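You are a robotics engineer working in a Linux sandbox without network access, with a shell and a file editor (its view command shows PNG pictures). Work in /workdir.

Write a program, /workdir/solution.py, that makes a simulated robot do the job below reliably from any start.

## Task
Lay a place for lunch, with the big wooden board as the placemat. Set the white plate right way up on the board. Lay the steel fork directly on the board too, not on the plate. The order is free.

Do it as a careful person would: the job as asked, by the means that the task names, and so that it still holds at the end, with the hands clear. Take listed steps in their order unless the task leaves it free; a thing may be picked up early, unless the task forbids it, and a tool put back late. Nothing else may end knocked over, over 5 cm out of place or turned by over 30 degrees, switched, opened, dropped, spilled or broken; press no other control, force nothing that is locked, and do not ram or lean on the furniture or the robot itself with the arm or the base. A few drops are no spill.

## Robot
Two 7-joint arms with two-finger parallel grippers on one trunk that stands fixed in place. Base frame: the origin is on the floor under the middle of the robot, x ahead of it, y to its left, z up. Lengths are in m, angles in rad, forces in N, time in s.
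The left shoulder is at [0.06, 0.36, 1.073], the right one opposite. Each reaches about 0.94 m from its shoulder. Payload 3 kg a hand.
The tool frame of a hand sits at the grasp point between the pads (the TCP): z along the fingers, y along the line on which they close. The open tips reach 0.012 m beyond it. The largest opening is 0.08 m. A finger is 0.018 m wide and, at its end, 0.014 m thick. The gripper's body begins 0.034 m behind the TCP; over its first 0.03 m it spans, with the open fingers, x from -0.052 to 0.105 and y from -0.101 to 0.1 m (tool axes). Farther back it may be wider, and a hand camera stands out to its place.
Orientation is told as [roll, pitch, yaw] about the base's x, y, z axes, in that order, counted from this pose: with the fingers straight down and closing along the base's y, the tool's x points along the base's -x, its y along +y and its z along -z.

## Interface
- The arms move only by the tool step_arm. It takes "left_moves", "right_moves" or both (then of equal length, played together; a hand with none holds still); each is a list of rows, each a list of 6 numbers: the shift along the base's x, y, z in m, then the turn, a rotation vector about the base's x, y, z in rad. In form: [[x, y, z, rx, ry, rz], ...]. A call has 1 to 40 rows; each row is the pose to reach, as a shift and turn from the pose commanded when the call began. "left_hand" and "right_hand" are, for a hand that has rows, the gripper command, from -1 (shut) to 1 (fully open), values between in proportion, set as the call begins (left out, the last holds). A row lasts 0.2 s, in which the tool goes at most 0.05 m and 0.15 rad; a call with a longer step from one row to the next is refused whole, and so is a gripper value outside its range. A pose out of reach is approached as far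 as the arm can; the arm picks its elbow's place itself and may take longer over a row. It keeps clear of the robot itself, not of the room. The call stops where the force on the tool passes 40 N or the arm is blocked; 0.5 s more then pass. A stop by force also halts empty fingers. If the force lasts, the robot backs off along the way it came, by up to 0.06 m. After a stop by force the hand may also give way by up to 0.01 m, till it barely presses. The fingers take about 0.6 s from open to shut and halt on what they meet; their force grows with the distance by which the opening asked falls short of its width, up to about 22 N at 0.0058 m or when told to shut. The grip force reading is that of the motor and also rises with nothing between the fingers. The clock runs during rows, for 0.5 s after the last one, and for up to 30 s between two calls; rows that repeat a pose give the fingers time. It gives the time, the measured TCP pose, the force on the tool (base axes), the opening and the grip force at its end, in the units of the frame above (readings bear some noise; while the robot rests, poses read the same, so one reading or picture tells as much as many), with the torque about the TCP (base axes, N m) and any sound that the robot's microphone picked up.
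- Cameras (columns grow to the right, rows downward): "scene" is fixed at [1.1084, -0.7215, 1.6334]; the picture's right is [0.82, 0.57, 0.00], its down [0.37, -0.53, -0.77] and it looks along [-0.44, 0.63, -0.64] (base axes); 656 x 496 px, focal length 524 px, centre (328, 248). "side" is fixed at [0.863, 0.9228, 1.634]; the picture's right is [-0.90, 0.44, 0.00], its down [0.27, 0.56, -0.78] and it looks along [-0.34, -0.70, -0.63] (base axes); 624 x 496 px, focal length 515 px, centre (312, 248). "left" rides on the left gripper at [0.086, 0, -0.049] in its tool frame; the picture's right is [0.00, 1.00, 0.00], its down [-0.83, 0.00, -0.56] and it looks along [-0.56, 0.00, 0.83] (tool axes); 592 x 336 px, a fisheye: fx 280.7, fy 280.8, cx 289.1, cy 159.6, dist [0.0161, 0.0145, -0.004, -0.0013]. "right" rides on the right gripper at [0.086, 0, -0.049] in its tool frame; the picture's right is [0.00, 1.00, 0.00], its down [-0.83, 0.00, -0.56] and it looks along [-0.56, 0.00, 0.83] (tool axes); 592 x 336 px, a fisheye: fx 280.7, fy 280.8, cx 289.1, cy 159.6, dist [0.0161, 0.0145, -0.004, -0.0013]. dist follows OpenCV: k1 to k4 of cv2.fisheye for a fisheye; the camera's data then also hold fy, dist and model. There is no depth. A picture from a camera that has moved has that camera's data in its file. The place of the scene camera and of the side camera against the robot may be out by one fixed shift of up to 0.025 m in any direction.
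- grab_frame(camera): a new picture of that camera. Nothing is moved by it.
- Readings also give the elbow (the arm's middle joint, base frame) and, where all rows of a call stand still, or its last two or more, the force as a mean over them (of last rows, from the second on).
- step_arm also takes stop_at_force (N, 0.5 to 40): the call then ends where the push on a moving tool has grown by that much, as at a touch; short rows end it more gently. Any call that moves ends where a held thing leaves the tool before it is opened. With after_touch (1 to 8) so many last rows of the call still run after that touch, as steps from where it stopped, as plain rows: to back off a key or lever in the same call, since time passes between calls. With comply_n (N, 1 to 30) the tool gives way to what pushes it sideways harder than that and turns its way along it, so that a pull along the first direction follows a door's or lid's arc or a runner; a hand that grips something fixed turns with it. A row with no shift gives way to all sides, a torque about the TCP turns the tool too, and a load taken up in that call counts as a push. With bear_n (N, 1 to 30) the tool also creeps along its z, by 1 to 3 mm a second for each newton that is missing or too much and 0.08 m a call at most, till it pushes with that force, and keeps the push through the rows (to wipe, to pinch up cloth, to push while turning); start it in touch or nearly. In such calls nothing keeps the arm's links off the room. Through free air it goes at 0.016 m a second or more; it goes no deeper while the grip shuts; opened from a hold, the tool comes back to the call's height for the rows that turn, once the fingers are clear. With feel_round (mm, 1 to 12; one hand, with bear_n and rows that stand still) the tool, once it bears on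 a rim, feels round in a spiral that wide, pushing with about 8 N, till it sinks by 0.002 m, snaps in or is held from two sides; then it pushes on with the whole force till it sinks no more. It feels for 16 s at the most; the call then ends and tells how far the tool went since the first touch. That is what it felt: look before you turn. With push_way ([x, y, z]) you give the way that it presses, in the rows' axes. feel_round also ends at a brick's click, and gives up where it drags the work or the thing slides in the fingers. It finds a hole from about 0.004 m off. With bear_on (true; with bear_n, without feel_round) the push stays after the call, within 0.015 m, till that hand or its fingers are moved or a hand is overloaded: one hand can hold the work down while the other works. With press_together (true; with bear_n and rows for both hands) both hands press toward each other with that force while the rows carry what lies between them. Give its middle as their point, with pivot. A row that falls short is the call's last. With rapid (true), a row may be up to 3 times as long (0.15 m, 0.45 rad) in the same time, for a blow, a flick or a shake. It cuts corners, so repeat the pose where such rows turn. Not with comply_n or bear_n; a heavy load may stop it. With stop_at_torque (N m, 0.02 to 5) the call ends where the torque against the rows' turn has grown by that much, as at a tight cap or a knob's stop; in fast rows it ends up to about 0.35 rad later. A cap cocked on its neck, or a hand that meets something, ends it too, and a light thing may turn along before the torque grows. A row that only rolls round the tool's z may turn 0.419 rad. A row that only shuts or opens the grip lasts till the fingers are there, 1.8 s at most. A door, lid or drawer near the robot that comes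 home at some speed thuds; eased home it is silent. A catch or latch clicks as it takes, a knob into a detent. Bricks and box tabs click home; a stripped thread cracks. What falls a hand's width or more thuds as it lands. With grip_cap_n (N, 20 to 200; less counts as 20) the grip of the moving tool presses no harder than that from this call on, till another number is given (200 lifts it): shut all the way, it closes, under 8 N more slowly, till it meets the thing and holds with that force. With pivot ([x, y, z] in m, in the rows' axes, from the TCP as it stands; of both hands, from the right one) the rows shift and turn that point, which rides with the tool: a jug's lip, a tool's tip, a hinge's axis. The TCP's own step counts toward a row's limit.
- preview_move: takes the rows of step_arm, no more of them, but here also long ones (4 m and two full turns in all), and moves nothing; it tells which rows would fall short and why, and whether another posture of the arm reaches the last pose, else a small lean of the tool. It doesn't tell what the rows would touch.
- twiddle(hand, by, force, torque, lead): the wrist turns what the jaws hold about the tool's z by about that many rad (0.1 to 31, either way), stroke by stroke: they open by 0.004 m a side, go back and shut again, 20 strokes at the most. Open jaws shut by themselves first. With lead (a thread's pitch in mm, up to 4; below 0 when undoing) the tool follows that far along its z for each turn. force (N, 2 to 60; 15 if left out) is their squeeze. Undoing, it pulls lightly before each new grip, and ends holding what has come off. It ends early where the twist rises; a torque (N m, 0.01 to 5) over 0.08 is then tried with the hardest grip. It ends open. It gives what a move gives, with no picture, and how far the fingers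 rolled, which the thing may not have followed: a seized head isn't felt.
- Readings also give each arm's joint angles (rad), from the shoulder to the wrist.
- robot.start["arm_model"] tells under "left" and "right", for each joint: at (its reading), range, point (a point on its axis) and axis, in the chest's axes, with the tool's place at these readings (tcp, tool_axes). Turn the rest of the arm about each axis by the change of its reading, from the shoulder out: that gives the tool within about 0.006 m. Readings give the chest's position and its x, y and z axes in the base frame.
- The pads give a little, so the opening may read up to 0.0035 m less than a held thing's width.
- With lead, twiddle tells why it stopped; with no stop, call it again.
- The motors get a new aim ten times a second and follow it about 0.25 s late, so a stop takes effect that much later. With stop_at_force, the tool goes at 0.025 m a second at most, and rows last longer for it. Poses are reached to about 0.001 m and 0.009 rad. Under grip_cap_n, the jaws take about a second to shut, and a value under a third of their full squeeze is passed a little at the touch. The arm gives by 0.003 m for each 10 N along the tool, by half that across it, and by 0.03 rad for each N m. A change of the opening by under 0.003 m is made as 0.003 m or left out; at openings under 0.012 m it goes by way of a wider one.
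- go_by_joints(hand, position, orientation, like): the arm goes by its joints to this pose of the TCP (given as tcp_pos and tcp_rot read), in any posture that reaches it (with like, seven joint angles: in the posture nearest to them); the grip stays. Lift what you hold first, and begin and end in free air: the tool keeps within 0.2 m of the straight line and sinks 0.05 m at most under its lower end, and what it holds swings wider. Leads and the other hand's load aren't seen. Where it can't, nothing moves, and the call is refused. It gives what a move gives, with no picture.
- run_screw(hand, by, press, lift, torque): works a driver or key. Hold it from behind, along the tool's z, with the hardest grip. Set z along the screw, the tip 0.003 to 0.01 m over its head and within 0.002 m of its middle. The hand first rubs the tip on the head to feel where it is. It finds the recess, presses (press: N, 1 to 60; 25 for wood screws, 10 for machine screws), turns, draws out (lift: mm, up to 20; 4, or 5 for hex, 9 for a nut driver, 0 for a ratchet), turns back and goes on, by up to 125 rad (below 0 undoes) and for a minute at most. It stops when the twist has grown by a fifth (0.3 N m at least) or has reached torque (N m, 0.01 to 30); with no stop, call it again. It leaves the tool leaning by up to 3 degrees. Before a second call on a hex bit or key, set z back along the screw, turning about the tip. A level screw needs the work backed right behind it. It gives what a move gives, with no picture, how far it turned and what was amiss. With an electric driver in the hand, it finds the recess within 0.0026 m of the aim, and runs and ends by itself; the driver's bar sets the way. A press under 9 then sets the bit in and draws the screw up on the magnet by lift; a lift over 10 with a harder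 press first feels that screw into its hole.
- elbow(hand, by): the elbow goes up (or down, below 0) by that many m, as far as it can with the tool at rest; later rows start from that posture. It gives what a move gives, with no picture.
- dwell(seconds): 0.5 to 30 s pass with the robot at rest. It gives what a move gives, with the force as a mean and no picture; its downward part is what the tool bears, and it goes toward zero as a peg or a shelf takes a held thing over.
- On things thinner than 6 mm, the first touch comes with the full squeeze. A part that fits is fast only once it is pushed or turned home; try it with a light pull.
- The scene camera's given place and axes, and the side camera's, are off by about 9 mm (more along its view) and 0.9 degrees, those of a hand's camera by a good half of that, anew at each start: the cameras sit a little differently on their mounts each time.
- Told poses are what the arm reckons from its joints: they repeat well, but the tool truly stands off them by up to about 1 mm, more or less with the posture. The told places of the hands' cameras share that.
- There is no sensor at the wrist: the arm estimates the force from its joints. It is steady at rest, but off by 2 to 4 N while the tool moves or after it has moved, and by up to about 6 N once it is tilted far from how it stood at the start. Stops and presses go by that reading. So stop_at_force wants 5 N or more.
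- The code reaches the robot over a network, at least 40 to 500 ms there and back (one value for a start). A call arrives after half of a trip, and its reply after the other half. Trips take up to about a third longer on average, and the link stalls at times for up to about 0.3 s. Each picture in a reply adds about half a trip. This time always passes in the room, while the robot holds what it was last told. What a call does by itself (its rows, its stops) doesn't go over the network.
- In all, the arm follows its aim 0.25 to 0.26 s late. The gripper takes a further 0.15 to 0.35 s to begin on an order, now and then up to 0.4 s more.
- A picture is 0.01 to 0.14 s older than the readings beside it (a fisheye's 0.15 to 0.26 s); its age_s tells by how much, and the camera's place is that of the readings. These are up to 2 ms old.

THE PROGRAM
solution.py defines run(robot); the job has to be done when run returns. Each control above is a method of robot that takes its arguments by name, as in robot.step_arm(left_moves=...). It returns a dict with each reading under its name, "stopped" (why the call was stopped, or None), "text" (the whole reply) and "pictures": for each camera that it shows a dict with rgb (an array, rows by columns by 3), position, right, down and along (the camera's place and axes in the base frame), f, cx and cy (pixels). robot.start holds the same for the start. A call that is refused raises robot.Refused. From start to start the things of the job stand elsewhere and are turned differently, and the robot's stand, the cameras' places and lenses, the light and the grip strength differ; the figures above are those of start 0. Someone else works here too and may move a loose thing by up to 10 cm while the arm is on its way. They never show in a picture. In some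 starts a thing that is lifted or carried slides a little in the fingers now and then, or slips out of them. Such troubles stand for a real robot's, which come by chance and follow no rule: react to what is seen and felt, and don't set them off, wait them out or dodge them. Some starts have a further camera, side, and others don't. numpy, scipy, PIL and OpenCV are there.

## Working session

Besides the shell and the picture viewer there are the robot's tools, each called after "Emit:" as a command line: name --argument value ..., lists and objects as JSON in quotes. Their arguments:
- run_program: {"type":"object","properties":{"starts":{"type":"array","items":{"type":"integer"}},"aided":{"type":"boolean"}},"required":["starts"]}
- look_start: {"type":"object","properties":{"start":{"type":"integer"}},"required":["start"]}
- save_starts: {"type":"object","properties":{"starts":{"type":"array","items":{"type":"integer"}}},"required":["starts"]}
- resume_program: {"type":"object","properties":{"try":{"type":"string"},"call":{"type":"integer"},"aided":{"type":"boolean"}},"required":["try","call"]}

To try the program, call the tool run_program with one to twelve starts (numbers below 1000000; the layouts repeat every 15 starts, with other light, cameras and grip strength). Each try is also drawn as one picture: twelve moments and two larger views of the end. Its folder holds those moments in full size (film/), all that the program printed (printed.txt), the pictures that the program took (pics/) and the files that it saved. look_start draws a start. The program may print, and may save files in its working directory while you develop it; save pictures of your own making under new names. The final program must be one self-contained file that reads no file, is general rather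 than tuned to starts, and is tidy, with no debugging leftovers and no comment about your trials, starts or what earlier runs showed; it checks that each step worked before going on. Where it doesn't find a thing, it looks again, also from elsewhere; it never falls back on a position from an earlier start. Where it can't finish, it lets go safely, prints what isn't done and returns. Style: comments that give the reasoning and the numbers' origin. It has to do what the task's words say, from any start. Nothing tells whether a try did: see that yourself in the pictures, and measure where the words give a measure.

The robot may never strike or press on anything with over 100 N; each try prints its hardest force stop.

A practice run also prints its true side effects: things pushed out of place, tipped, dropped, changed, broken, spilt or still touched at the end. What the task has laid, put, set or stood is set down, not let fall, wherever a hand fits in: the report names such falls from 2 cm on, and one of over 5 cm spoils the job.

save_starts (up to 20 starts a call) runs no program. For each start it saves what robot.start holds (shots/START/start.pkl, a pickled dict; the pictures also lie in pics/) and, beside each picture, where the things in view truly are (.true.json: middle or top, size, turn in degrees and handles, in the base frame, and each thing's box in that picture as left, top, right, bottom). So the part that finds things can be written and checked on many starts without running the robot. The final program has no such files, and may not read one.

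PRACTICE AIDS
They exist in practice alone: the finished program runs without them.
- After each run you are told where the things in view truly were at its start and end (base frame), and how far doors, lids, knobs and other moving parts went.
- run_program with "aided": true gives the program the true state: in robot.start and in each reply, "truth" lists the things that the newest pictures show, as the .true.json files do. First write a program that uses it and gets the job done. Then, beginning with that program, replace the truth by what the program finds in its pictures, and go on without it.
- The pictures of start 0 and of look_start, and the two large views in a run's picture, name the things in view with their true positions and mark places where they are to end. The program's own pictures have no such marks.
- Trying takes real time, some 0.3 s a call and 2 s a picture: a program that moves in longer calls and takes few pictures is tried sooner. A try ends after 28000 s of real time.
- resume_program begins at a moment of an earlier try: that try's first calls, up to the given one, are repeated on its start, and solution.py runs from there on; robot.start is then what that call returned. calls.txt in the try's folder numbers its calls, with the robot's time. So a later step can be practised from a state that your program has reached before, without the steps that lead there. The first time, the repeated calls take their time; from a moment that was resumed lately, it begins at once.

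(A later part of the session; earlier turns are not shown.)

View /workdir/runs/020_start282/film.png

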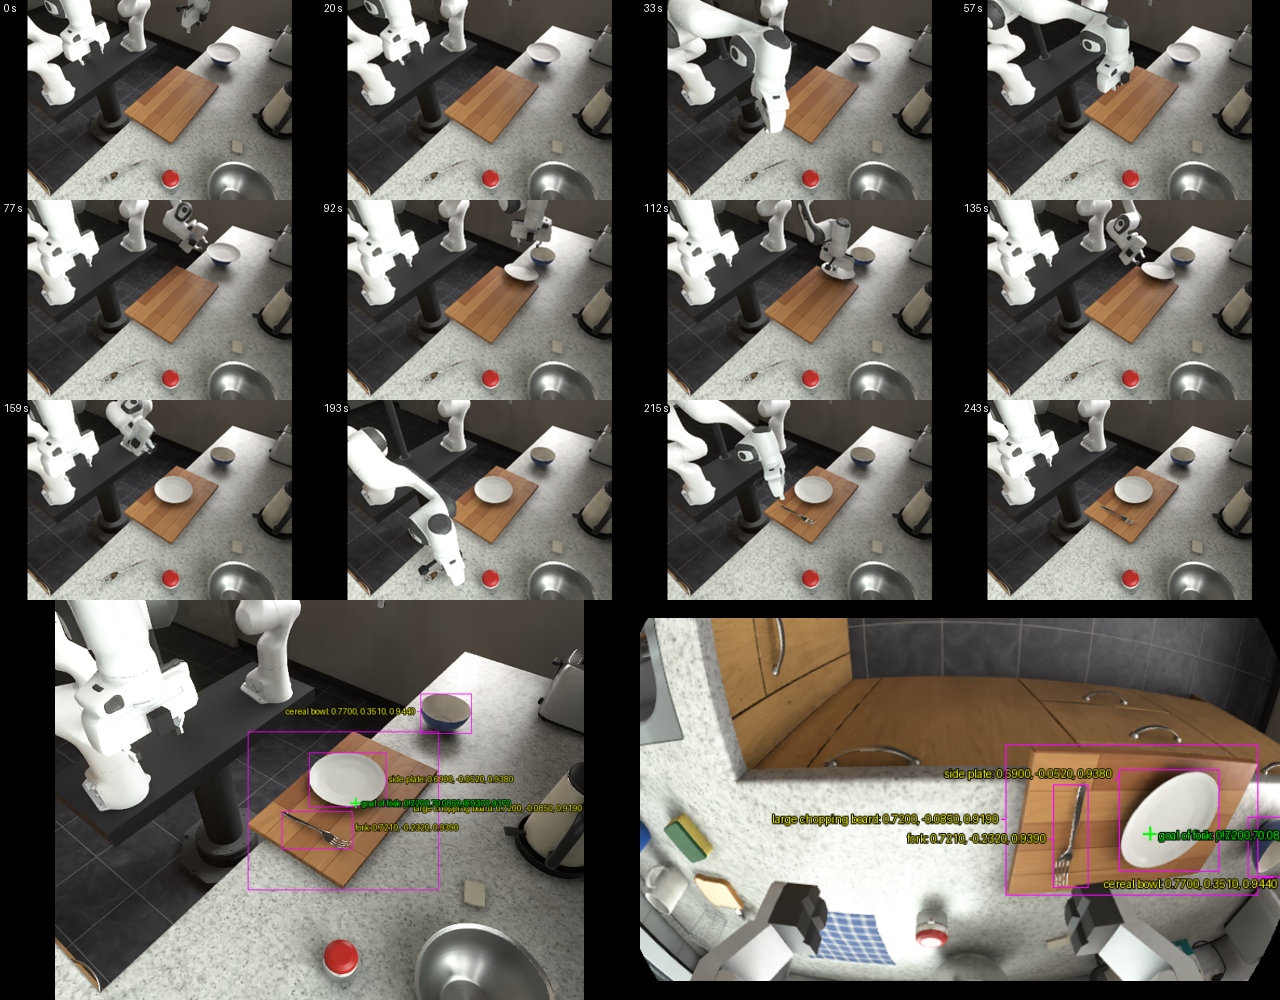

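```bash
cd /workdir && ls && wc -l main.py && cat dev.sh && cat x_dropplate.py && sed -n 1,330p main.py
```

```text
brief.py
data.py
dev.sh
devtail.py
fsum.py
geo.py
kin.py
lib0.py
main.py
mont.py
off.py
pics
runs
see1.py
see2.py
shots
solution.py
start0
summ.py
t1.py
t10.py
t11.py
t12.py
t13.py
t14.py
t15.py
t16.py
t17.py
t2.py
t20.py
t21.py
t22.py
t23.py
t24.py
t25.py
t3.py
t4.py
t5.py
t6.py
t7.py
t8.py
t9.py
tmp
x_dropfork.py
x_dropplate.py
x_lock.py
1179 main.py
#!/bin/sh
cat main.py devtail.py "$@" > solution.py && python -c "import solution"

# ---- test: drop the plate once on its way, and stop after the plate
_place=PlateErrand.place; _first=[True]
def _dropping(self):
    if not _first: return _place(self)
    _first.pop(); arm=self.arm
    rng=np.random.default_rng(int(abs(arm.position[0]*1e4+arm.position[1]*1e5))%10000)
    frac=rng.uniform(*FRACS)
    board=self.counter.board
    middle=(board.middle + (PLATE_RADIUS + 0.014 - BOARD_DEPTH / 2) * board.back+0.03*board.left+PLATE_HEIGHT*UP)
    goal,axes=self.rim_grip(Plate(middle),board.yaw)
    lifted=arm.position+0.06*UP; arm.move(lifted,None,0.009)
    way=(goal-lifted)*[1,1,0]; D=np.linalg.norm(way); d=max(frac,0)*D
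    def at(d): return lifted+way*d/D+UP*(goal[2]+0.06-lifted[2])*max(d-0.19,0)/(D-0.19)
    yaw=0.3*(1-min(d/0.19,1)); ax=self.rim_grip(Plate(middle),yaw)[1]
    arm.move(at(d),ax,0.02); arm.move(at(d+0.03*(frac>0)),ax,0.008,opening=0.03); arm.grip(0.03)
    print('dropped at',round(frac,2)); _out.append('  DROP')
    under = arm.position + PLATE_RADIUS * board.back
    self.seen = Plate([*under[:2], board.ground(under) + PLATE_HEIGHT], score=1.0)
    return False
PlateErrand.place=_dropping
ForkErrand.see_to=lambda self: True
FRACS=(-0.08,0.5)
"""Lay a place for lunch: the white plate and the steel fork go onto the big wooden board.

The hand cameras are first calibrated on the counter's speckles, and the board is measured. The
plate is pinched at its rim from the side, the fork at its handle from above, and each is lowered
until it touches. Every step is checked by a picture or by the grip's width and, if it failed,
begun again with a fresh look. Lengths are in m, angles in rad, forces in N.
"""
import itertools

import cv2
import numpy as np
from scipy.optimize import least_squares
from scipy.spatial.transform import Rotation

UP = np.array([0.0, 0.0, 1.0])

# The robot, from its description, in the tool's axes.
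FINGERS_DOWN = np.diag([-1.0, 1.0, -1.0])
CAMERA_PLACE = np.array([0.086, 0.0, -0.049])
CAMERA_AXES = np.array([[0.0, -0.83, -0.56], [1.0, 0.0, 0.0], [0.0, -0.56, 0.83]])
FULL_OPENING, FINGER_TIP, FINGER_THICK = 0.08, 0.012, 0.014
BODY_X, BODY_Y, BODY_Z = (-0.052, 0.105), 0.1, -0.034
SHOULDER = np.array([0.06, 0.36])  # the left one's x and y in the base frame

# The things, measured in close pictures.
BOARD_LENGTH, BOARD_DEPTH, BOARD_THICK = 0.455, 0.282, 0.018
PLATE_RADIUS, PLATE_HEIGHT, PLATE_DEPTH = 0.0995, 0.020, 0.014
TIMER_HEIGHT = 0.057
# Along the fork, from its middle towards the tines: its half width, and the height of its top.
FORK_ALONG = np.array([-0.097, -0.055, -0.027, 0.012, 0.022, 0.042, 0.055, 0.075, 0.097])
FORK_HALF = np.array([0.005, 0.0052, 0.004, 0.0026, 0.0035, 0.012, 0.0122, 0.012, 0.011])
FORK_HIGH = np.array([0.003, 0.006, 0.008, 0.010, 0.009, 0.003, 0.003, 0.008, 0.021])


class Trouble(Exception):
    """Something that the program cannot put right."""


# ---------------------------------------------------------------- geometry

def turn(vector):
    return Rotation.from_rotvec(vector).as_matrix()


def unit(v):
    return v / np.linalg.norm(v, axis=-1, keepdims=True)


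def heading(angle):
    return np.array([np.cos(angle), np.sin(angle), 0.0])


def wrap(angle):
    return (angle + np.pi) % (2 * np.pi) - np.pi


def hand_axes(twist, lean=(0.0, 0.0, 0.0)):
    """Fingers down, twisted about the vertical, then leant by a level rotation vector."""
    return turn(lean) @ turn(twist * UP) @ FINGERS_DOWN


def finger_tips(opening):
    """The outer corners of the fingertips, which are 18 mm wide, in the tool's axes."""
    outer = opening / 2 + FINGER_THICK
    return np.array([(x, y, FINGER_TIP) for x in (-0.009, 0.009) for y in (-outer, outer)])


def grid(middle, half_x, half_y, step):
    """A level lattice of points round `middle`; its rows follow each other along x."""
    x, y = (np.arange(-round(half / step), round(half / step) + 1) * step for half in (half_x, half_y))
    return np.asarray(middle) + x[:, None, None] * heading(0) + y[None, :, None] * heading(np.pi / 2)


# ---------------------------------------------------------------- pictures

def blur(image, sigma):
    return cv2.GaussianBlur(image, (0, 0), sigma)


def saturation(rgb):
    return (rgb.max(-1) - rgb.min(-1)) / (rgb.max(-1) + 10)


def lightness(rgb):
    return np.log(rgb.mean(-1) + 25)


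def warmth(rgb):
    """Red over blue. Being linear, it keeps a blurred edge of the wood in its place."""
    return (rgb[..., 0] - rgb[..., 2]) / 200


def woodness(rgb):
    """1 on wood, whose red exceeds its blue by over a quarter of their sum; 0 on grey things."""
    return np.clip((rgb[..., 0] - rgb[..., 2]) / (rgb[..., 0] + rgb[..., 2] + 15) / 0.22 - 0.2, 0, 1)


def paleness(rgb):
    """1 on the counter and the plate, shaded or not; 0 on wood, colours and the dark floor."""
    return np.clip((0.5 - saturation(rgb)) / 0.35, 0, 1) * np.clip((rgb.mean(-1) - 60) / 35, 0, 1)


def edge_field(channels, sigma, faint):
    """Edge directions as doubled angles, so that both polarities count and speckles cancel.
    The two parts have length 1 on a clean edge and fade out where the slope is below `faint`."""
    down, right = np.gradient(np.atleast_3d(channels), axis=(0, 1))
    rr, dd, rd = (cv2.GaussianBlur((a * b).mean(2), (0, 0), sigma[1], sigmaY=sigma[0])
                  for a, b in ((right, right), (down, down), (right, down)))
    return np.float32(np.dstack([rr - dd, 2 * rd]) / (rr + dd + faint ** 2)[..., None])


class View:
    """A hand camera's picture. `mount` is that camera's error on its mount (shift and turn in its
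    own axes), shared by all its pictures, so that a better estimate improves them all."""

    def __init__(self, picture, mount, opening):
        self.mount = mount
        self.rgb = np.asarray(picture["rgb"], np.float32)[..., :3]
        self.told_place = np.array(picture["position"], float)
        axes = np.column_stack([picture[key] for key in ("right", "down", "along")])
        self.told_axes = Rotation.from_matrix(axes).as_matrix()
        self.focal = np.array([picture["f"], picture["fy"]])
        self.centre = np.array([picture["cx"], picture["cy"]])
        self.dist = picture["dist"]
        self.clear = self._unhidden(opening)
        self._balance()

    def _unhidden(self, opening):
        """All but the lens's black corners and the fingers, with room for the mount's error."""
        clear = cv2.erode(np.uint8(self.rgb.max(2) >= 4), np.ones((9, 9)))
        outline = [(-0.004, 0.017), (0.019, 0.017), (0.021, -0.004), (0.034, -0.018),
                   (0.034, -0.045), (0.004, -0.045), (-0.004, -0.012)]
        for side in (-1, 1):
            finger = [(x, side * (opening / 2 + y), z) for x in (-0.014, 0.014) for y, z in outline]
            pixels = self._pixels((np.array(finger) - CAMERA_PLACE) @ CAMERA_AXES)
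            cv2.fillConvexPoly(clear, cv2.convexHull(pixels.astype(np.int32)), 0)
        return clear

    def _balance(self):
        """Take cast and exposure out: the palest unclipped pixels are counter or plate, and
        are made a grey of 200."""
        pixels = self.rgb[self.clear > 0][::7]
        pixels = pixels[pixels.max(1) < np.percentile(pixels.max(1), 99.5) - 6]
        if len(pixels) > 100:
            white = np.median(pixels[pixels.min(1) >= np.percentile(pixels.min(1), 85)], 0) + 1
            self.rgb = self.rgb * np.float32(200 / white)

    def _bend(self, angle):
        k, square = self.dist, angle * angle
        return angle * (1 + square * (k[0] + square * (k[1] + square * (k[2] + square * k[3]))))

    def _pixels(self, local):
        off = np.hypot(local[..., :1], local[..., 1:2]) + 1e-12
        angle = np.minimum(np.arctan2(off, local[..., 2:]), 1.5)
        return self.centre + self.focal * local[..., :2] * (self._bend(angle) / off)

    @property
    def place(self):
        return self.told_place + self.told_axes @ self.mount[:3]

    @property
    def axes(self):
        return self.told_axes @ turn(self.mount[3:])

    def project(self, points):
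        return self._pixels((points - self.place) @ self.axes)

    def cast(self, pixels, z):
        """Where the rays through these pixels meet the level plane at height z."""
        flat = (pixels - self.centre) / self.focal
        angle = bent = np.linalg.norm(flat, axis=-1, keepdims=True) + 1e-12
        for _ in range(5):
            angle = angle + bent - self._bend(angle)
        rays = np.concatenate([flat * np.sin(angle) / bent, np.cos(angle)], -1) @ self.axes.T
        return self.place + rays * (z - self.place[2]) / rays[..., 2:]

    def at_pixels(self, pixels):
        """The colours at a 2-D array of pixels, and which of them show the room."""
        pixels = np.float32(pixels)
        colours = cv2.remap(self.rgb, pixels, None, cv2.INTER_LINEAR, None, cv2.BORDER_REPLICATE)
        return colours, cv2.remap(self.clear, pixels, None, cv2.INTER_NEAREST) > 0

    def sample(self, points, steep=0.4):
        """The same at points of the room. Flat rays smear what they show, so they don't count."""
        colours, seen = self.at_pixels(self.project(points))
        return colours, seen & (unit(self.place - points)[..., 2] > steep)


def fit_outline(views, outline, channel, contrast, start, spread, reaches):
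    """Move the parameters from `start` till `outline(parameters, view)`, a dense chain of points,
    lies on the edges that `channel` shows within ever fewer pixels. Returns the parameters and
    the share of those edges that the chain meets; chance alone gives about half."""
    x = start = np.array(start, float)
    for reach in reaches:
        offsets = np.arange(-reach - 1, reach + 1.1, 0.5)
        found = []
        for view in views:
            chain = view.project(outline(x, view))
            normals = unit(np.gradient(chain, axis=0)[:, ::-1] * [1, -1] + 1e-9)
            rgb, seen = view.at_pixels(chain[:, None] + offsets[:, None] * normals[:, None])
            # Averaging along the chain keeps the outline and wipes out the counter's speckles.
            strips = cv2.GaussianBlur(channel(rgb), (0, 0), 1.0, sigmaY=3.0)
            slope = np.abs(strips[:, 4:] - strips[:, :-4])
            edge = chain + offsets[2:-2][slope.argmax(1), None] * normals
            seen = seen.all(1) & (slope.max(1) > contrast)
            found.append((view, edge[seen], normals[seen], seen))

        def misses(x):
            return np.concatenate([((view.project(outline(x, view)[seen]) - edge) * normals).sum(1)
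                                   for view, edge, normals, seen in found])

        if len(misses(x)) < 40:
            return x, 0.0
        for tolerance in (reach, reach / 2, reach / 4):
            weight = 1 / (1 + (misses(x) / max(tolerance, 0.8)) ** 2)
            x = least_squares(lambda x: np.r_[misses(x) * weight / 3, (x - start) / spread], x,
                              x_scale=spread).x
    return x, float(np.mean(np.abs(misses(x)) < 1.3))


# ---------------------------------------------------------------- calibration

def match_speckles(a, b, z, reach):
    """Pixels of two views that show the same spots of the counter, whose height is about z."""
    step, half = 0.0012, 14
    points = grid((a.cast(a.centre, z) + b.cast(b.centre, z)) / 2, 0.3, 0.36, step)
    maps, usable = [], True
    for view in (a, b):
        rgb, seen = view.sample(points, 0.45)
        grey = rgb.mean(2)
        maps.append(blur(grey, 1.0) - blur(grey, 4.0))
        usable = usable & seen & (saturation(rgb) < 0.3) & (grey > 50)
    usable = cv2.erode(np.uint8(usable), np.ones((2 * half + 1,) * 2))
    wide = half + round(reach / step)
    in_a, in_b = [], []
    for i, j in itertools.product(*(range(wide, n - wide, 16) for n in usable.shape)):
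        if not usable[i, j]:
            continue
        patch = maps[0][i - half:i + half + 1, j - half:j + half + 1]
        fit = cv2.matchTemplate(maps[1][i - wide:i + wide + 1, j - wide:j + wide + 1], patch,
                                cv2.TM_CCOEFF_NORMED)
        r, c = np.unravel_index(fit.argmax(), fit.shape)
        if fit[r, c] < 0.6 or min(r, c) < 1 or max(r, c) > len(fit) - 2:
            continue
        lines = np.array([fit[r - 1:r + 2, c], fit[r, c - 1:c + 2]])
        bend = 2 * lines[:, 1] - lines[:, 0] - lines[:, 2]
        if bend.min() < 0.03:  # an edge, which slides along itself
            continue
        shift = np.array([r, c]) + (lines[:, 2] - lines[:, 0]) / (2 * bend) - (wide - half)
        in_a.append(points[i, j])
        in_b.append(points[i, j] + np.r_[shift * step, 0])
    return [(a, b, a.project(np.array(in_a)), b.project(np.array(in_b)))] if len(in_a) >= 8 else []


def fit_mount(matches, mount, z, z_spread=1e-5):
    """Set `mount` so that matched pixels meet on one level plane near z. Returns that plane's
    height and the number of matches that agree. The mount's spreads are its stated errors."""
    if not matches:
        return z, 0
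    spread = np.r_[[0.004] * 3, [0.007] * 3, z_spread]

    def misses(x):
        mount[:] = x[:6]
        return np.concatenate([(a.cast(in_a, z + x[6]) - b.cast(in_b, z + x[6]))[:, :2]
                               for a, b, in_a, in_b in matches])

    x = np.r_[mount, 0.0]
    for tolerance in (0.006, 0.003, 0.0015, 0.001, 0.001):
        weight = 1 / (1 + (misses(x) ** 2).sum(1, keepdims=True) / tolerance ** 2)
        x = least_squares(lambda x: np.r_[(misses(x) * weight).ravel() / 0.003, x / spread], x,
                          x_scale=spread).x
    return z + x[6], int((np.linalg.norm(misses(x), axis=1) < 0.0015).sum())


# ---------------------------------------------------------------- the board

class Board:
    """The middle of the board's top, and the heading of its depth, away from the robot."""

    def __init__(self, middle, yaw, score=0.0):
        self.middle, self.yaw, self.score = np.array(middle, float), wrap(2 * yaw) / 2, score
        self.back, self.left = heading(self.yaw), heading(self.yaw + np.pi / 2)
        self.counter_z = self.middle[2] - BOARD_THICK

    def local(self, points):
        return (points - self.middle) @ np.column_stack([self.back, self.left])

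    def inset(self, points):
        """How far inside the board's edge the points lie; negative outside."""
        return (np.array([BOARD_DEPTH, BOARD_LENGTH]) / 2 - np.abs(self.local(points))).min(-1)

    def ground(self, points):
        """The height of the board or the counter under these points."""
        return self.counter_z + BOARD_THICK * np.clip(self.inset(points) / 0.006 + 1, 0, 1)

    def silhouette(self, view):
        """The edges as this camera sees them: of a side that faces it, the lower one."""
        chains = []
        for k in range(4):
            out, along = heading(self.yaw + k * np.pi / 2), heading(self.yaw + (k + 1) * np.pi / 2)
            across, length = (BOARD_LENGTH, BOARD_DEPTH) if k % 2 else (BOARD_DEPTH, BOARD_LENGTH)
            middle = self.middle + out * across / 2
            middle = middle - UP * BOARD_THICK * ((view.told_place - middle) @ out > 0)
            chains.append(middle + np.outer(np.linspace(-0.48, 0.48, 70) * length, along))
        return np.concatenate(chains)


def fit_board(views, board):
    top = board.middle[2]
    x, share = fit_outline(views, lambda x, view: Board([*x[:2], top], x[2]).silhouette(view), warmth,
                           0.08, [*board.middle[:2], board.yaw], [0.02, 0.02, 0.05], (12, 6, 3))
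    return Board([*x[:2], top], x[2], board.score if share > 0.55 else 0.0)


def surfaces(views, points):
    """How wooden and how pale these points look, averaged over the views that show them."""
    total, count = 0.0, 0.0
    for view in views:
        rgb, seen = view.sample(points)
        total, count = total + seen * np.array([woodness(rgb), paleness(rgb)]), count + seen
    return np.float32(total / np.maximum(count, 1))


def spot_counter_front(views, counter_z):
    """The x of the counter's front edge: the largest step from dark floor to pale top."""
    points = grid([0.6, 0.0, counter_z], 0.25, 0.6, 0.003)
    pale = surfaces(views, points)[1].mean(1)
    return points[3 + np.convolve(pale, [1, 1, 1, 0, -1, -1, -1], "valid").argmax(), 0, 0]
```

```bash
cd /workdir && sed -n 330,760p main.py
```

```text
def spot_board(views, counter_z):
    """The board-sized rectangle with most wood just inside and most counter just outside, for a
    score of 2 at most. The cupboards are of the same wood, but have counter along one side only."""
    step = 0.006
    points = grid([0.75, 0.0, counter_z + BOARD_THICK], 0.55, 0.85, step)
    wood, pale = surfaces(views, points)
    found = []
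    for yaw in np.radians(np.arange(-90, 90, 3)):
        inset = Board([0, 0, 0], yaw).inset(grid([0, 0, 0], 0.3, 0.3, step))
        inside, outside = (inset > 0) & (inset < 0.04), (inset < 0) & (inset > -0.03)
        score = (cv2.filter2D(wood, -1, inside / inside.sum())
                 + cv2.filter2D(pale - wood, -1, outside / outside.sum()))
        found.append(Board(points[np.unravel_index(score.argmax(), score.shape)], yaw, score.max()))
    return fit_board(views, max(found, key=lambda board: board.score))


# ---------------------------------------------------------------- the plate

class Plate:
    """The middle of the rim's circle, and the plate's lean as a level rotation vector."""

    def __init__(self, middle, lean=(0.0, 0.0), score=0.0):
        self.middle, self.lean, self.score = np.array(middle, float), np.array(lean, float), score
        self.axes = turn(np.r_[lean, 0.0])

    def rim(self):
        angles = np.linspace(0, 2 * np.pi, 200, endpoint=False)
        ring = PLATE_RADIUS * np.column_stack([np.cos(angles), np.sin(angles), 0 * angles])
        return self.middle + ring @ self.axes.T


def spot_plate(view, board):
    """The best plate-sized ring round a smooth, pale disc, at any likely height. A plate scores
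    over 0.5, anything else under 0.2."""
    step, z = 0.002, board.counter_z + 0.05
    points = grid(view.cast(view.centre, z), 0.36, 0.45, step)
    rgb, seen = view.sample(points)
    light = lightness(rgb)
    field = edge_field(blur(light, 0.8), (1.3, 1.3), 0.006) * seen[..., None]
    rough = np.abs(blur(light, 1.0) - blur(light, 2.5))
    pale = (saturation(rgb) < 0.22) & (rgb.mean(2) > 0.45 * np.percentile(rgb.mean(2)[seen], 80))
    plain = np.float32(np.where(seen, pale * np.exp(-(rough / 0.008) ** 2), 0.3))
    found = []
    for height in board.counter_z + np.arange(0.015, 0.125, 0.004):
        # A ring at another height shows in this plane as a ring of another size.
        scale = (view.place[2] - z) / (view.place[2] - height)
        radius = PLATE_RADIUS * scale / step
        r, c = np.mgrid[-int(radius) - 3:int(radius) + 4, -int(radius) - 3:int(radius) + 4]
        ring = np.maximum(1 - np.abs(np.hypot(r, c) - radius) / 1.5, 0)
        disc = np.hypot(r, c) < 0.92 * radius
        edges = sum(cv2.filter2D(field[..., k], -1, ring * wave(2 * np.arctan2(r, c)) / ring.sum())
                    for k, wave in enumerate((np.cos, np.sin)))
        score = edges * cv2.filter2D(plain, -1, disc / disc.sum())
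        at = points[np.unravel_index(score.argmax(), score.shape)]
        found.append(Plate(view.place + (at - view.place) / scale, score=float(score.max())))
    return max(found, key=lambda plate: plate.score)


def fit_plate(views, plate):
    x, share = fit_outline(views, lambda x, view: Plate(x[:3], x[3:]).rim(), lightness, 0.015,
                           np.r_[plate.middle, plate.lean], [0.02, 0.02, 0.02, 0.15, 0.15], (10, 6, 4, 2.5))
    return Plate(x[:3], x[3:], share)


def measure_plate(view, ring):
    """The ring that was spotted may run partly along the lip's inner edge, above all if the plate
    leans. So the fit also starts from six rings that look larger by a twentieth."""
    nearer = ring.middle + 0.05 * (view.place - ring.middle)
    starts = [ring] + [Plate(nearer + 0.012 * heading(k * np.pi / 3)) for k in range(6)]
    return max((fit_plate([view], start) for start in starts), key=lambda plate: plate.score)


# ---------------------------------------------------------------- the fork

class Fork:
    """The fork's middle, on what it lies on, and the heading of its tines."""

    def __init__(self, middle, yaw, score=0.0):
        self.middle, self.yaw, self.score = np.array(middle, float), wrap(yaw), score

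    def at(self, along, across=0.0, height=0.0):
        offsets = np.stack(np.broadcast_arrays(along, across, height), -1)
        return self.middle + offsets @ turn(self.yaw * UP).T


def fork_template():
    """The fork's parts as weights in 1 mm cells: handle, neck, the two shoulders and the two pairs
    of tines, and last its surroundings; and the direction of its edges there."""
    along, across = np.mgrid[-120:121, -22:23] / 1000
    half = np.interp(along, FORK_ALONG, FORK_HALF)
    beyond = np.abs(across) - half
    edge = np.maximum(1 - np.abs(beyond) / 0.0015, 0)
    shoulder = edge * (along > 0.022) * (along < 0.046)
    tines = (beyond < 0) & (along > 0.058) & (along < 0.095)
    beside = (beyond > 0.005) & (beyond < 0.01) & (np.abs(along) < 0.095)
    parts = [edge * (along > -0.095) * (along < -0.04), edge * (along >= -0.04) * (along < 0.018),
             shoulder * (across > 0), shoulder * (across < 0),
             tines * (across > 0.002), tines * (across < -0.002),
             beside | ((beyond < 0) & (np.abs(along) > 0.102))]
    slant = -2 * np.arctan(np.gradient(half, 0.001, axis=0)) * np.sign(across)
    return ([np.float32(part / part.sum()) for part in parts],
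            np.float32(np.dstack([np.cos(slant), np.sin(slant)])))


(*FORK_PARTS, FORK_AROUND), FORK_EDGES = fork_template()


def fit_fork(view, fork, reach, swing, whole=True):
    """The best fit of the fork's outline within `reach` mm along it, 12 mm across it and `swing`
    of its heading. Steel mirrors light and dark alike, so only the edges' directions are used.
    Unless the `whole` fork has to show, parts outside the picture are left out."""
    along, across = np.mgrid[-120 - reach:121 + reach, -34:35] / 1000
    found = []
    for yaw in fork.yaw + np.arange(-swing, swing + 1e-6, 0.015):
        turned = Fork(fork.middle, yaw)
        rgb, seen = view.sample(turned.at(along, across, np.interp(along, FORK_ALONG, FORK_HIGH)), 0.2)
        # Soft shadows run beside the fork and would pass for tines: only fine detail is kept.
        detail = blur(lightness(rgb), 0.6) - blur(lightness(rgb), 2.0)
        field = edge_field(detail, (1.5, 0.7), 0.02) * seen[..., None]
        shown = seen[reach:len(seen) - reach, 12:-12]
        parts = [part for part in FORK_PARTS if whole or part[shown].sum() > 0.7]
        if not parts:
            return fork
        around, *body = (cv2.matchTemplate(field, FORK_EDGES * part[..., None], cv2.TM_CCORR)
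                         for part in [FORK_AROUND] + parts)
        score = (2 * np.mean(body, 0) + np.min(body, 0)) / 3 - np.maximum(around, 0)
        i, j = np.unravel_index(score.argmax(), score.shape)
        found.append(Fork(turned.at((i - reach) / 1000, (j - 12) / 1000), yaw, float(score.max())))
    return max(found, key=lambda fork: fork.score)


def thin_steel(rgb):
    """Where an edge can be the fork's: inside the counter, or beside grey metal on wood. A median
    over 33 cells wipes the fork out and leaves the borders between surfaces."""
    ground = np.float32(cv2.medianBlur(np.uint8(np.clip(rgb, 0, 255)), 33))
    border = cv2.morphologyEx(np.log(ground + 25), cv2.MORPH_GRADIENT, np.ones((11, 11))).max(2) > 0.25
    vivid = cv2.blur(np.float32(saturation(blur(rgb, 1.5)) > 0.35), (11, 11)) > 0.15
    grey = cv2.dilate(np.uint8(saturation(blur(rgb, 1.0)) < 0.6 * saturation(ground)), np.ones((7, 7)))
    return ~border & np.where(woodness(ground) > 0.5, grey > 0, (paleness(ground) > 0.5) & ~vivid)


def ground_grid(middle, board):
    """A fine lattice on the counter and the board, 0.6 square."""
    points = grid(middle, 0.3, 0.3, 0.00125)
    points[..., 2] = board.ground(points)
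    return points


def fork_edges(view, points):
    """The colours, where they are seen, and the edges, at the height of the fork's arch."""
    rgb, seen = view.sample(points + 0.008 * UP)
    return rgb, seen, edge_field(blur(np.log(rgb + 25), 0.7), (1.5, 1.5), 0.012)


def spot_streaks(points, field):
    """Lone streaks of the fork's length among these edges, the clearest first."""
    points, field = points[::2, ::2], cv2.resize(np.float32(field), None, None, 0.5, 0.5, cv2.INTER_AREA)
    offsets = grid([0, 0, 0], 0.13, 0.13, points[1, 0, 0] - points[0, 0, 0])
    streaks = []
    for yaw in np.radians(np.arange(0, 180, 3)):
        along, across = np.abs(offsets @ heading(yaw)), np.abs(offsets @ heading(yaw + np.pi / 2))
        on = (along < 0.095) & (across < 0.006)
        around = (along < 0.13) & (across < 0.022) & ((along > 0.105) | (across > 0.014))
        score = cv2.filter2D(field @ np.float32([np.cos(2 * yaw), -np.sin(2 * yaw)]), -1,
                             on / on.sum() - around / around.sum(), borderType=cv2.BORDER_CONSTANT)
        for _ in range(2):
            i, j = np.unravel_index(score.argmax(), score.shape)
            streaks.append(Fork(points[i, j], yaw, float(score.max())))
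            cv2.circle(score, (int(j), int(i)), 25, -1.0, -1)
    return sorted(streaks, key=lambda streak: -streak.score)


def spot_fork(view, board):
    """The outline's best fit, either way round, on the three clearest streaks. From close by a
    fork that lies flat scores over 0.45, anything else under 0.35."""
    points = ground_grid(view.cast(view.centre, board.counter_z), board)
    rgb, seen, field = fork_edges(view, points)
    best = []
    for streak in spot_streaks(points, field * (seen & thin_steel(rgb))[..., None]):
        if len(best) < 3 and all(np.linalg.norm(streak.middle - other.middle) > 0.06 for other in best):
            best.append(streak)
    return max((fit_fork(view, Fork(streak.middle, streak.yaw + way), 30, 0.12)
                for streak in best for way in (0, np.pi)), key=lambda fork: fork.score)


def spot_new_streak(befores, afters, points, allowed):
    """The clearest streak that earlier pictures from the same places lack. This finds a fork
    however it lies. Changes broader than 1 cm are shadows, and are left out."""
    total, count = 0.0, 0.0
    for before, after in zip(befores, afters):
        (old, seen_before, _), (new, seen, field) = fork_edges(before, points), fork_edges(after, points)
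        change = lightness(new) - lightness(old)
        changed = blur(np.abs(blur(change, 0.8) - blur(change, 6.0)), 1.5) > 0.04
        seen = seen & seen_before & allowed
        total, count = total + field * (seen & changed)[..., None], count + seen[..., None]
    return spot_streaks(points, total / np.maximum(count, 2))[0]


def spot_timer(views, near, counter_z):
    """Points on the red cap of the kitchen timer, the one tall thing that stands among the cutlery."""
    points = grid([*near[:2], counter_z + TIMER_HEIGHT], 0.25, 0.25, 0.003)
    red = np.zeros(points.shape[:2], bool)
    for view in views:
        # The cap's middle lies some 6 mm under its top. Unlike wood, it has no more green than blue.
        rgb, seen = view.sample(points - 0.006 * UP, 0.55)
        r, g, b = np.moveaxis(blur(rgb, 0.7), -1, 0)
        red |= seen & (r > 1.7 * g + 10) & (g - b < 0.25 * (r - g))
    return points[cv2.morphologyEx(np.uint8(red), cv2.MORPH_OPEN, np.ones((3, 3))) > 0]


# ---------------------------------------------------------------- the arms

# Fingers that lean away from the robot reach farther, by about 0.06 for each 0.2 rad.
OUTWARD_LEANS = (0.0, 0.2, 0.4)


class Arm:
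    """One arm with its hand camera. `side` is 1 for the left and -1 for its mirror image."""

    def __init__(self, robot, name):
        self.robot, self.name, self.readings = robot, name, robot.start
        self.side = 1 if name == "left" else -1
        self.mount, self.views, self.matches = np.zeros(6), [], []
        # With the fingers down, the hand twists over the range of the wrist's last joint.
        self.twist_range = sorted(self.side * np.array(robot.start["arm_model"][name]["range"][-1]))

    @property
    def position(self):
        return np.array(self.readings[f"{self.name}_tcp_pos"], float)

    @property
    def axes(self):
        return Rotation.from_euler("xyz", self.readings[f"{self.name}_tcp_rot"]).as_matrix() @ FINGERS_DOWN

    @property
    def opening(self):
        return self.readings[f"{self.name}_grip_width"]

    @property
    def holds(self):
        """The plate's rim is 4 mm thick and the fork's neck 5 mm wide; shut on air reads 0."""
        return 0.002 < self.opening < 0.027 and self.readings[f"{self.name}_grasp_force"] > 8

    def unwrap(self, twist):
        middle = np.mean(self.twist_range)
        return middle + wrap(twist - middle)

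    def nearest_twist(self, twist):
        low, high = self.twist_range
        return np.clip(self.unwrap(twist), low + 0.3, high - 0.3)

    def _angles(self, axes):
        """The twist and the lean that `hand_axes` makes these axes from."""
        way = np.cross(-UP, axes[:, 2])
        lean = way / np.sinc(np.arccos(np.clip(-axes[2, 2], -1, 1)) / np.pi)
        level = turn(-lean) @ axes @ FINGERS_DOWN
        return np.r_[self.unwrap(np.arctan2(level[1, 0], level[0, 0])), lean]

    def _path(self, position, axes, step):
        """Poses along a straight line, twisting the way that the wrist's range allows."""
        start, end = np.r_[self.position, self._angles(self.axes)], np.r_[position, self._angles(axes)]
        way = end - start
        rows = max(np.linalg.norm(way[:3]) / step, (abs(way[3]) + np.linalg.norm(way[4:])) / 0.13, 1)
        return [(pose[:3], hand_axes(pose[3], pose[4:]))
                for pose in np.linspace(start, end, int(np.ceil(rows)) + 1)[1:]]

    def _rows(self, poses):
        return [np.r_[position - self.position, Rotation.from_matrix(axes @ self.axes.T).as_rotvec()].tolist()
                for position, axes in poses]

    def _step(self, rows, opening=None, **options):
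        if opening is not None:
            options[f"{self.name}_hand"] = 2 * opening / FULL_OPENING - 1
        self.readings = self.robot.step_arm(**{f"{self.name}_moves": rows}, **options)
        return self.readings["stopped"] is None

    def move(self, position, axes=None, step=0.04, opening=None, **options):
        """Go straight to this pose; tell whether it was reached."""
        axes = self.axes if axes is None else axes
        while True:
            # 22 rows turn by less than half a circle. The last is repeated, as the arm lags by a row.
            path = self._path(position, axes, step)
            part = path[:22]
            free = self._step(self._rows(part + part[-1:]), opening, **options)
            there = (np.linalg.norm(self.position - part[-1][0]) < 0.005
                     and np.abs(self.axes - part[-1][1]).max() < 0.06)
            if not (free and there) or len(part) == len(path):
                return free and there

    def grip(self, opening):
        """Six rows cover the gripper's delay of up to 0.75 s and its travel."""
        self._step([[0.0] * 6] * 6, opening)

    def touch_down(self, z, slack=0.005, forces=(6, 9)):
        """Go down to a touch that is due at height z; tell whether it came there. The force
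        estimate wanders by 4 N, so the stop is set at 6 N, and an early one is tried again."""
        for force in forces:
            self.move([*self.position[:2], z - max(slack, 0.01)], step=0.0035, stop_at_force=force)
            if self.position[2] < z + slack:
                return self.readings["stopped"] is not None
        return False

    def rise(self, z, **options):
        if self.position[2] < z:
            self.move([*self.position[:2], z], **options)

    def reaches(self, position, axes):
        """Whether the arm gets there with 12 mm to spare, which keeps its elbow bent by 0.35."""
        spare = 0.012 * unit(np.r_[position[:2] - SHOULDER * [1, self.side], 0.0])
        path = self._path(position + spare, axes, 0.1)
        rows = self._rows(path[::-2][::-1])
        return "every row is in reach" in self.robot.preview_move(**{f"{self.name}_moves": rows})["text"]

    def swing(self, position, axes, joints):
        """Go to this pose in the posture nearest to these joint angles, or else in a straight line."""
        orientation = Rotation.from_matrix(axes @ FINGERS_DOWN).as_euler("xyz")
        try:
            self.readings = self.robot.go_by_joints(hand=self.name, position=[*map(float, position)],
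                                                    orientation=[*map(float, orientation)], like=joints)
        except self.robot.Refused:
            self.move(position, axes)

    def unlock(self):
        """The elbow is straight at a reading of 0.47. Once past that, only a swing bends it again."""
        if self.readings[f"{self.name}_joint angles"][3] < 0.5:
            position, joints = (self.robot.start[f"{self.name}_{key}"] for key in ("tcp_pos", "joint angles"))
            self.swing(np.array(position), FINGERS_DOWN, joints)

    def draw(self, point, twist, *shifts):
        """Set the shut fingers on this point of a thing and slide it along. The pads grip better
        than the thing does on its support, and 6 N leave the board where it is. Going slowly,
        fingers that come down on the board's edge have time to sink onto what lies beside it."""
        tcp = point + FINGER_TIP * UP
        for outwards in OUTWARD_LEANS:
            axes = hand_axes(self.nearest_twist(twist), -outwards * heading(np.pi / 2))
            if self.reaches(tcp + 0.08 * UP, axes):
                break
        self.move(tcp + 0.08 * UP, axes, opening=0.0)
        if self.move(tcp + 0.025 * UP, axes, 0.02) and self.touch_down(tcp[2], 0.012):
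            for shift in shifts:
                self._step(np.linspace(0, np.r_[shift, 0, 0, 0], 36).tolist(), bear_n=6)

    def rest(self):
        self.readings = self.robot.dwell(seconds=0.5)

    def look(self):
        # A fisheye's picture is up to 0.26 s older than its readings: the arm has to be at rest.
        self.rest()
        picture = self.robot.grab_frame(camera=self.name)["pictures"][self.name]
        self.views.append(View(picture, self.mount, self.opening))
        return self.views[-1]

    def look_at(self, point, distance, twist=0.0, pitch=0.0):
        """A picture with `point` in its middle. A `pitch` above 0 makes the camera look more
        steeply down. Where the arm is too short, the fingers lean outwards."""
        self.unlock()
        twist = self.nearest_twist(twist)
        for outwards in OUTWARD_LEANS:
            axes = hand_axes(twist, pitch * heading(twist + np.pi / 2) - outwards * heading(np.pi / 2))
            position = point - axes @ (CAMERA_PLACE + distance * CAMERA_AXES[:, 2])
            if self.reaches(position, axes):
                break
        self.move(position, axes, opening=FULL_OPENING)
        return self.look()


# ---------------------------------------------------------------- the counter

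# Where the left camera looks to see its half of the work area, the right one mirrored: the point's
# x and y, the camera's distance, twist and pitch. The first three differ in twist by about 1 rad,
# which brings out the error of the camera's mount.
LOOKOUTS = [(0.78, 0.18, 0.42, -0.2, 0.1), (0.76, 0.38, 0.34, 1.2, 0.28), (0.76, 0.42, 0.34, -1.2, 0.28),
            (0.80, 0.42, 0.36, 0.0, 0.1), (0.72, 0.58, 0.34, 0.3, 0.2), (0.88, 0.35, 0.36, 0.0, 0.0),
            (0.62, 0.30, 0.34, 0.0, 0.4), (0.72, 0.05, 0.34, -0.8, 0.1)]


class Counter:
    """The work area that both arms share: its height `z`, the x of its `front`, and the board."""

    def __init__(self, robot):
        self.left, self.right = self.arms = Arm(robot, "left"), Arm(robot, "right")
        self.z = 0.9  # a kitchen counter's usual height, until the survey has measured it
        self.front = self.board = None

    def other(self, arm):
        return self.right if arm is self.left else self.left

    def park(self, arm):
        """Before its shoulder and well over the counter, a hand is out of the other's way."""
        position = np.array([0.5, arm.side * 0.42, self.z + 0.3])
        if np.linalg.norm(arm.position - position) > 0.02:
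            arm.rise(self.z + 0.18)
            arm.unlock()
            arm.move(position, FINGERS_DOWN, opening=FULL_OPENING)

    def take_turn(self, arm):
        """Only one hand is over the counter at a time, and it sets off above the things there."""
        self.park(self.other(arm))
        arm.rise(self.z + 0.13)

    def look_out(self, arm, lookout):
        x, y, distance, twist, pitch = lookout
        return arm.look_at(np.array([x, arm.side * y, self.z]), distance, arm.side * twist, pitch)

    def search(self, arm, near):
        """Fresh pictures: of where a thing was last seen, then of the whole work area."""
        near = np.array([np.clip(near[0], 0.5, 0.9), np.clip(near[1], -0.65, 0.65), self.z])
        for twist in (0.0, -0.9):
            self.take_turn(arm)
            yield arm.look_at(near, 0.33, arm.side * twist, 0.15)
        for hand, lookout in itertools.product((arm, self.other(arm)), LOOKOUTS):
            self.take_turn(hand)
            yield self.look_out(hand, lookout)

    def calibrate(self, arm):
        """Look from three sides, and from more if too few speckles could be matched. Returns
        the counter's height as this camera measures it."""
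        z = self.z
        for count, lookout in enumerate(LOOKOUTS, 1):
            self.look_out(arm, lookout)
            if count < 3:
                continue
            for reach in (0.025, 0.006):
                arm.matches = [match for a, b in itertools.combinations(arm.views, 2)
                               for match in match_speckles(a, b, z, reach)]
                z, agreeing = fit_mount(arm.matches, arm.mount, z, 0.02)
            if agreeing >= 60 and len(arm.matches) >= 3:
                break
        self.park(arm)
        return z
```

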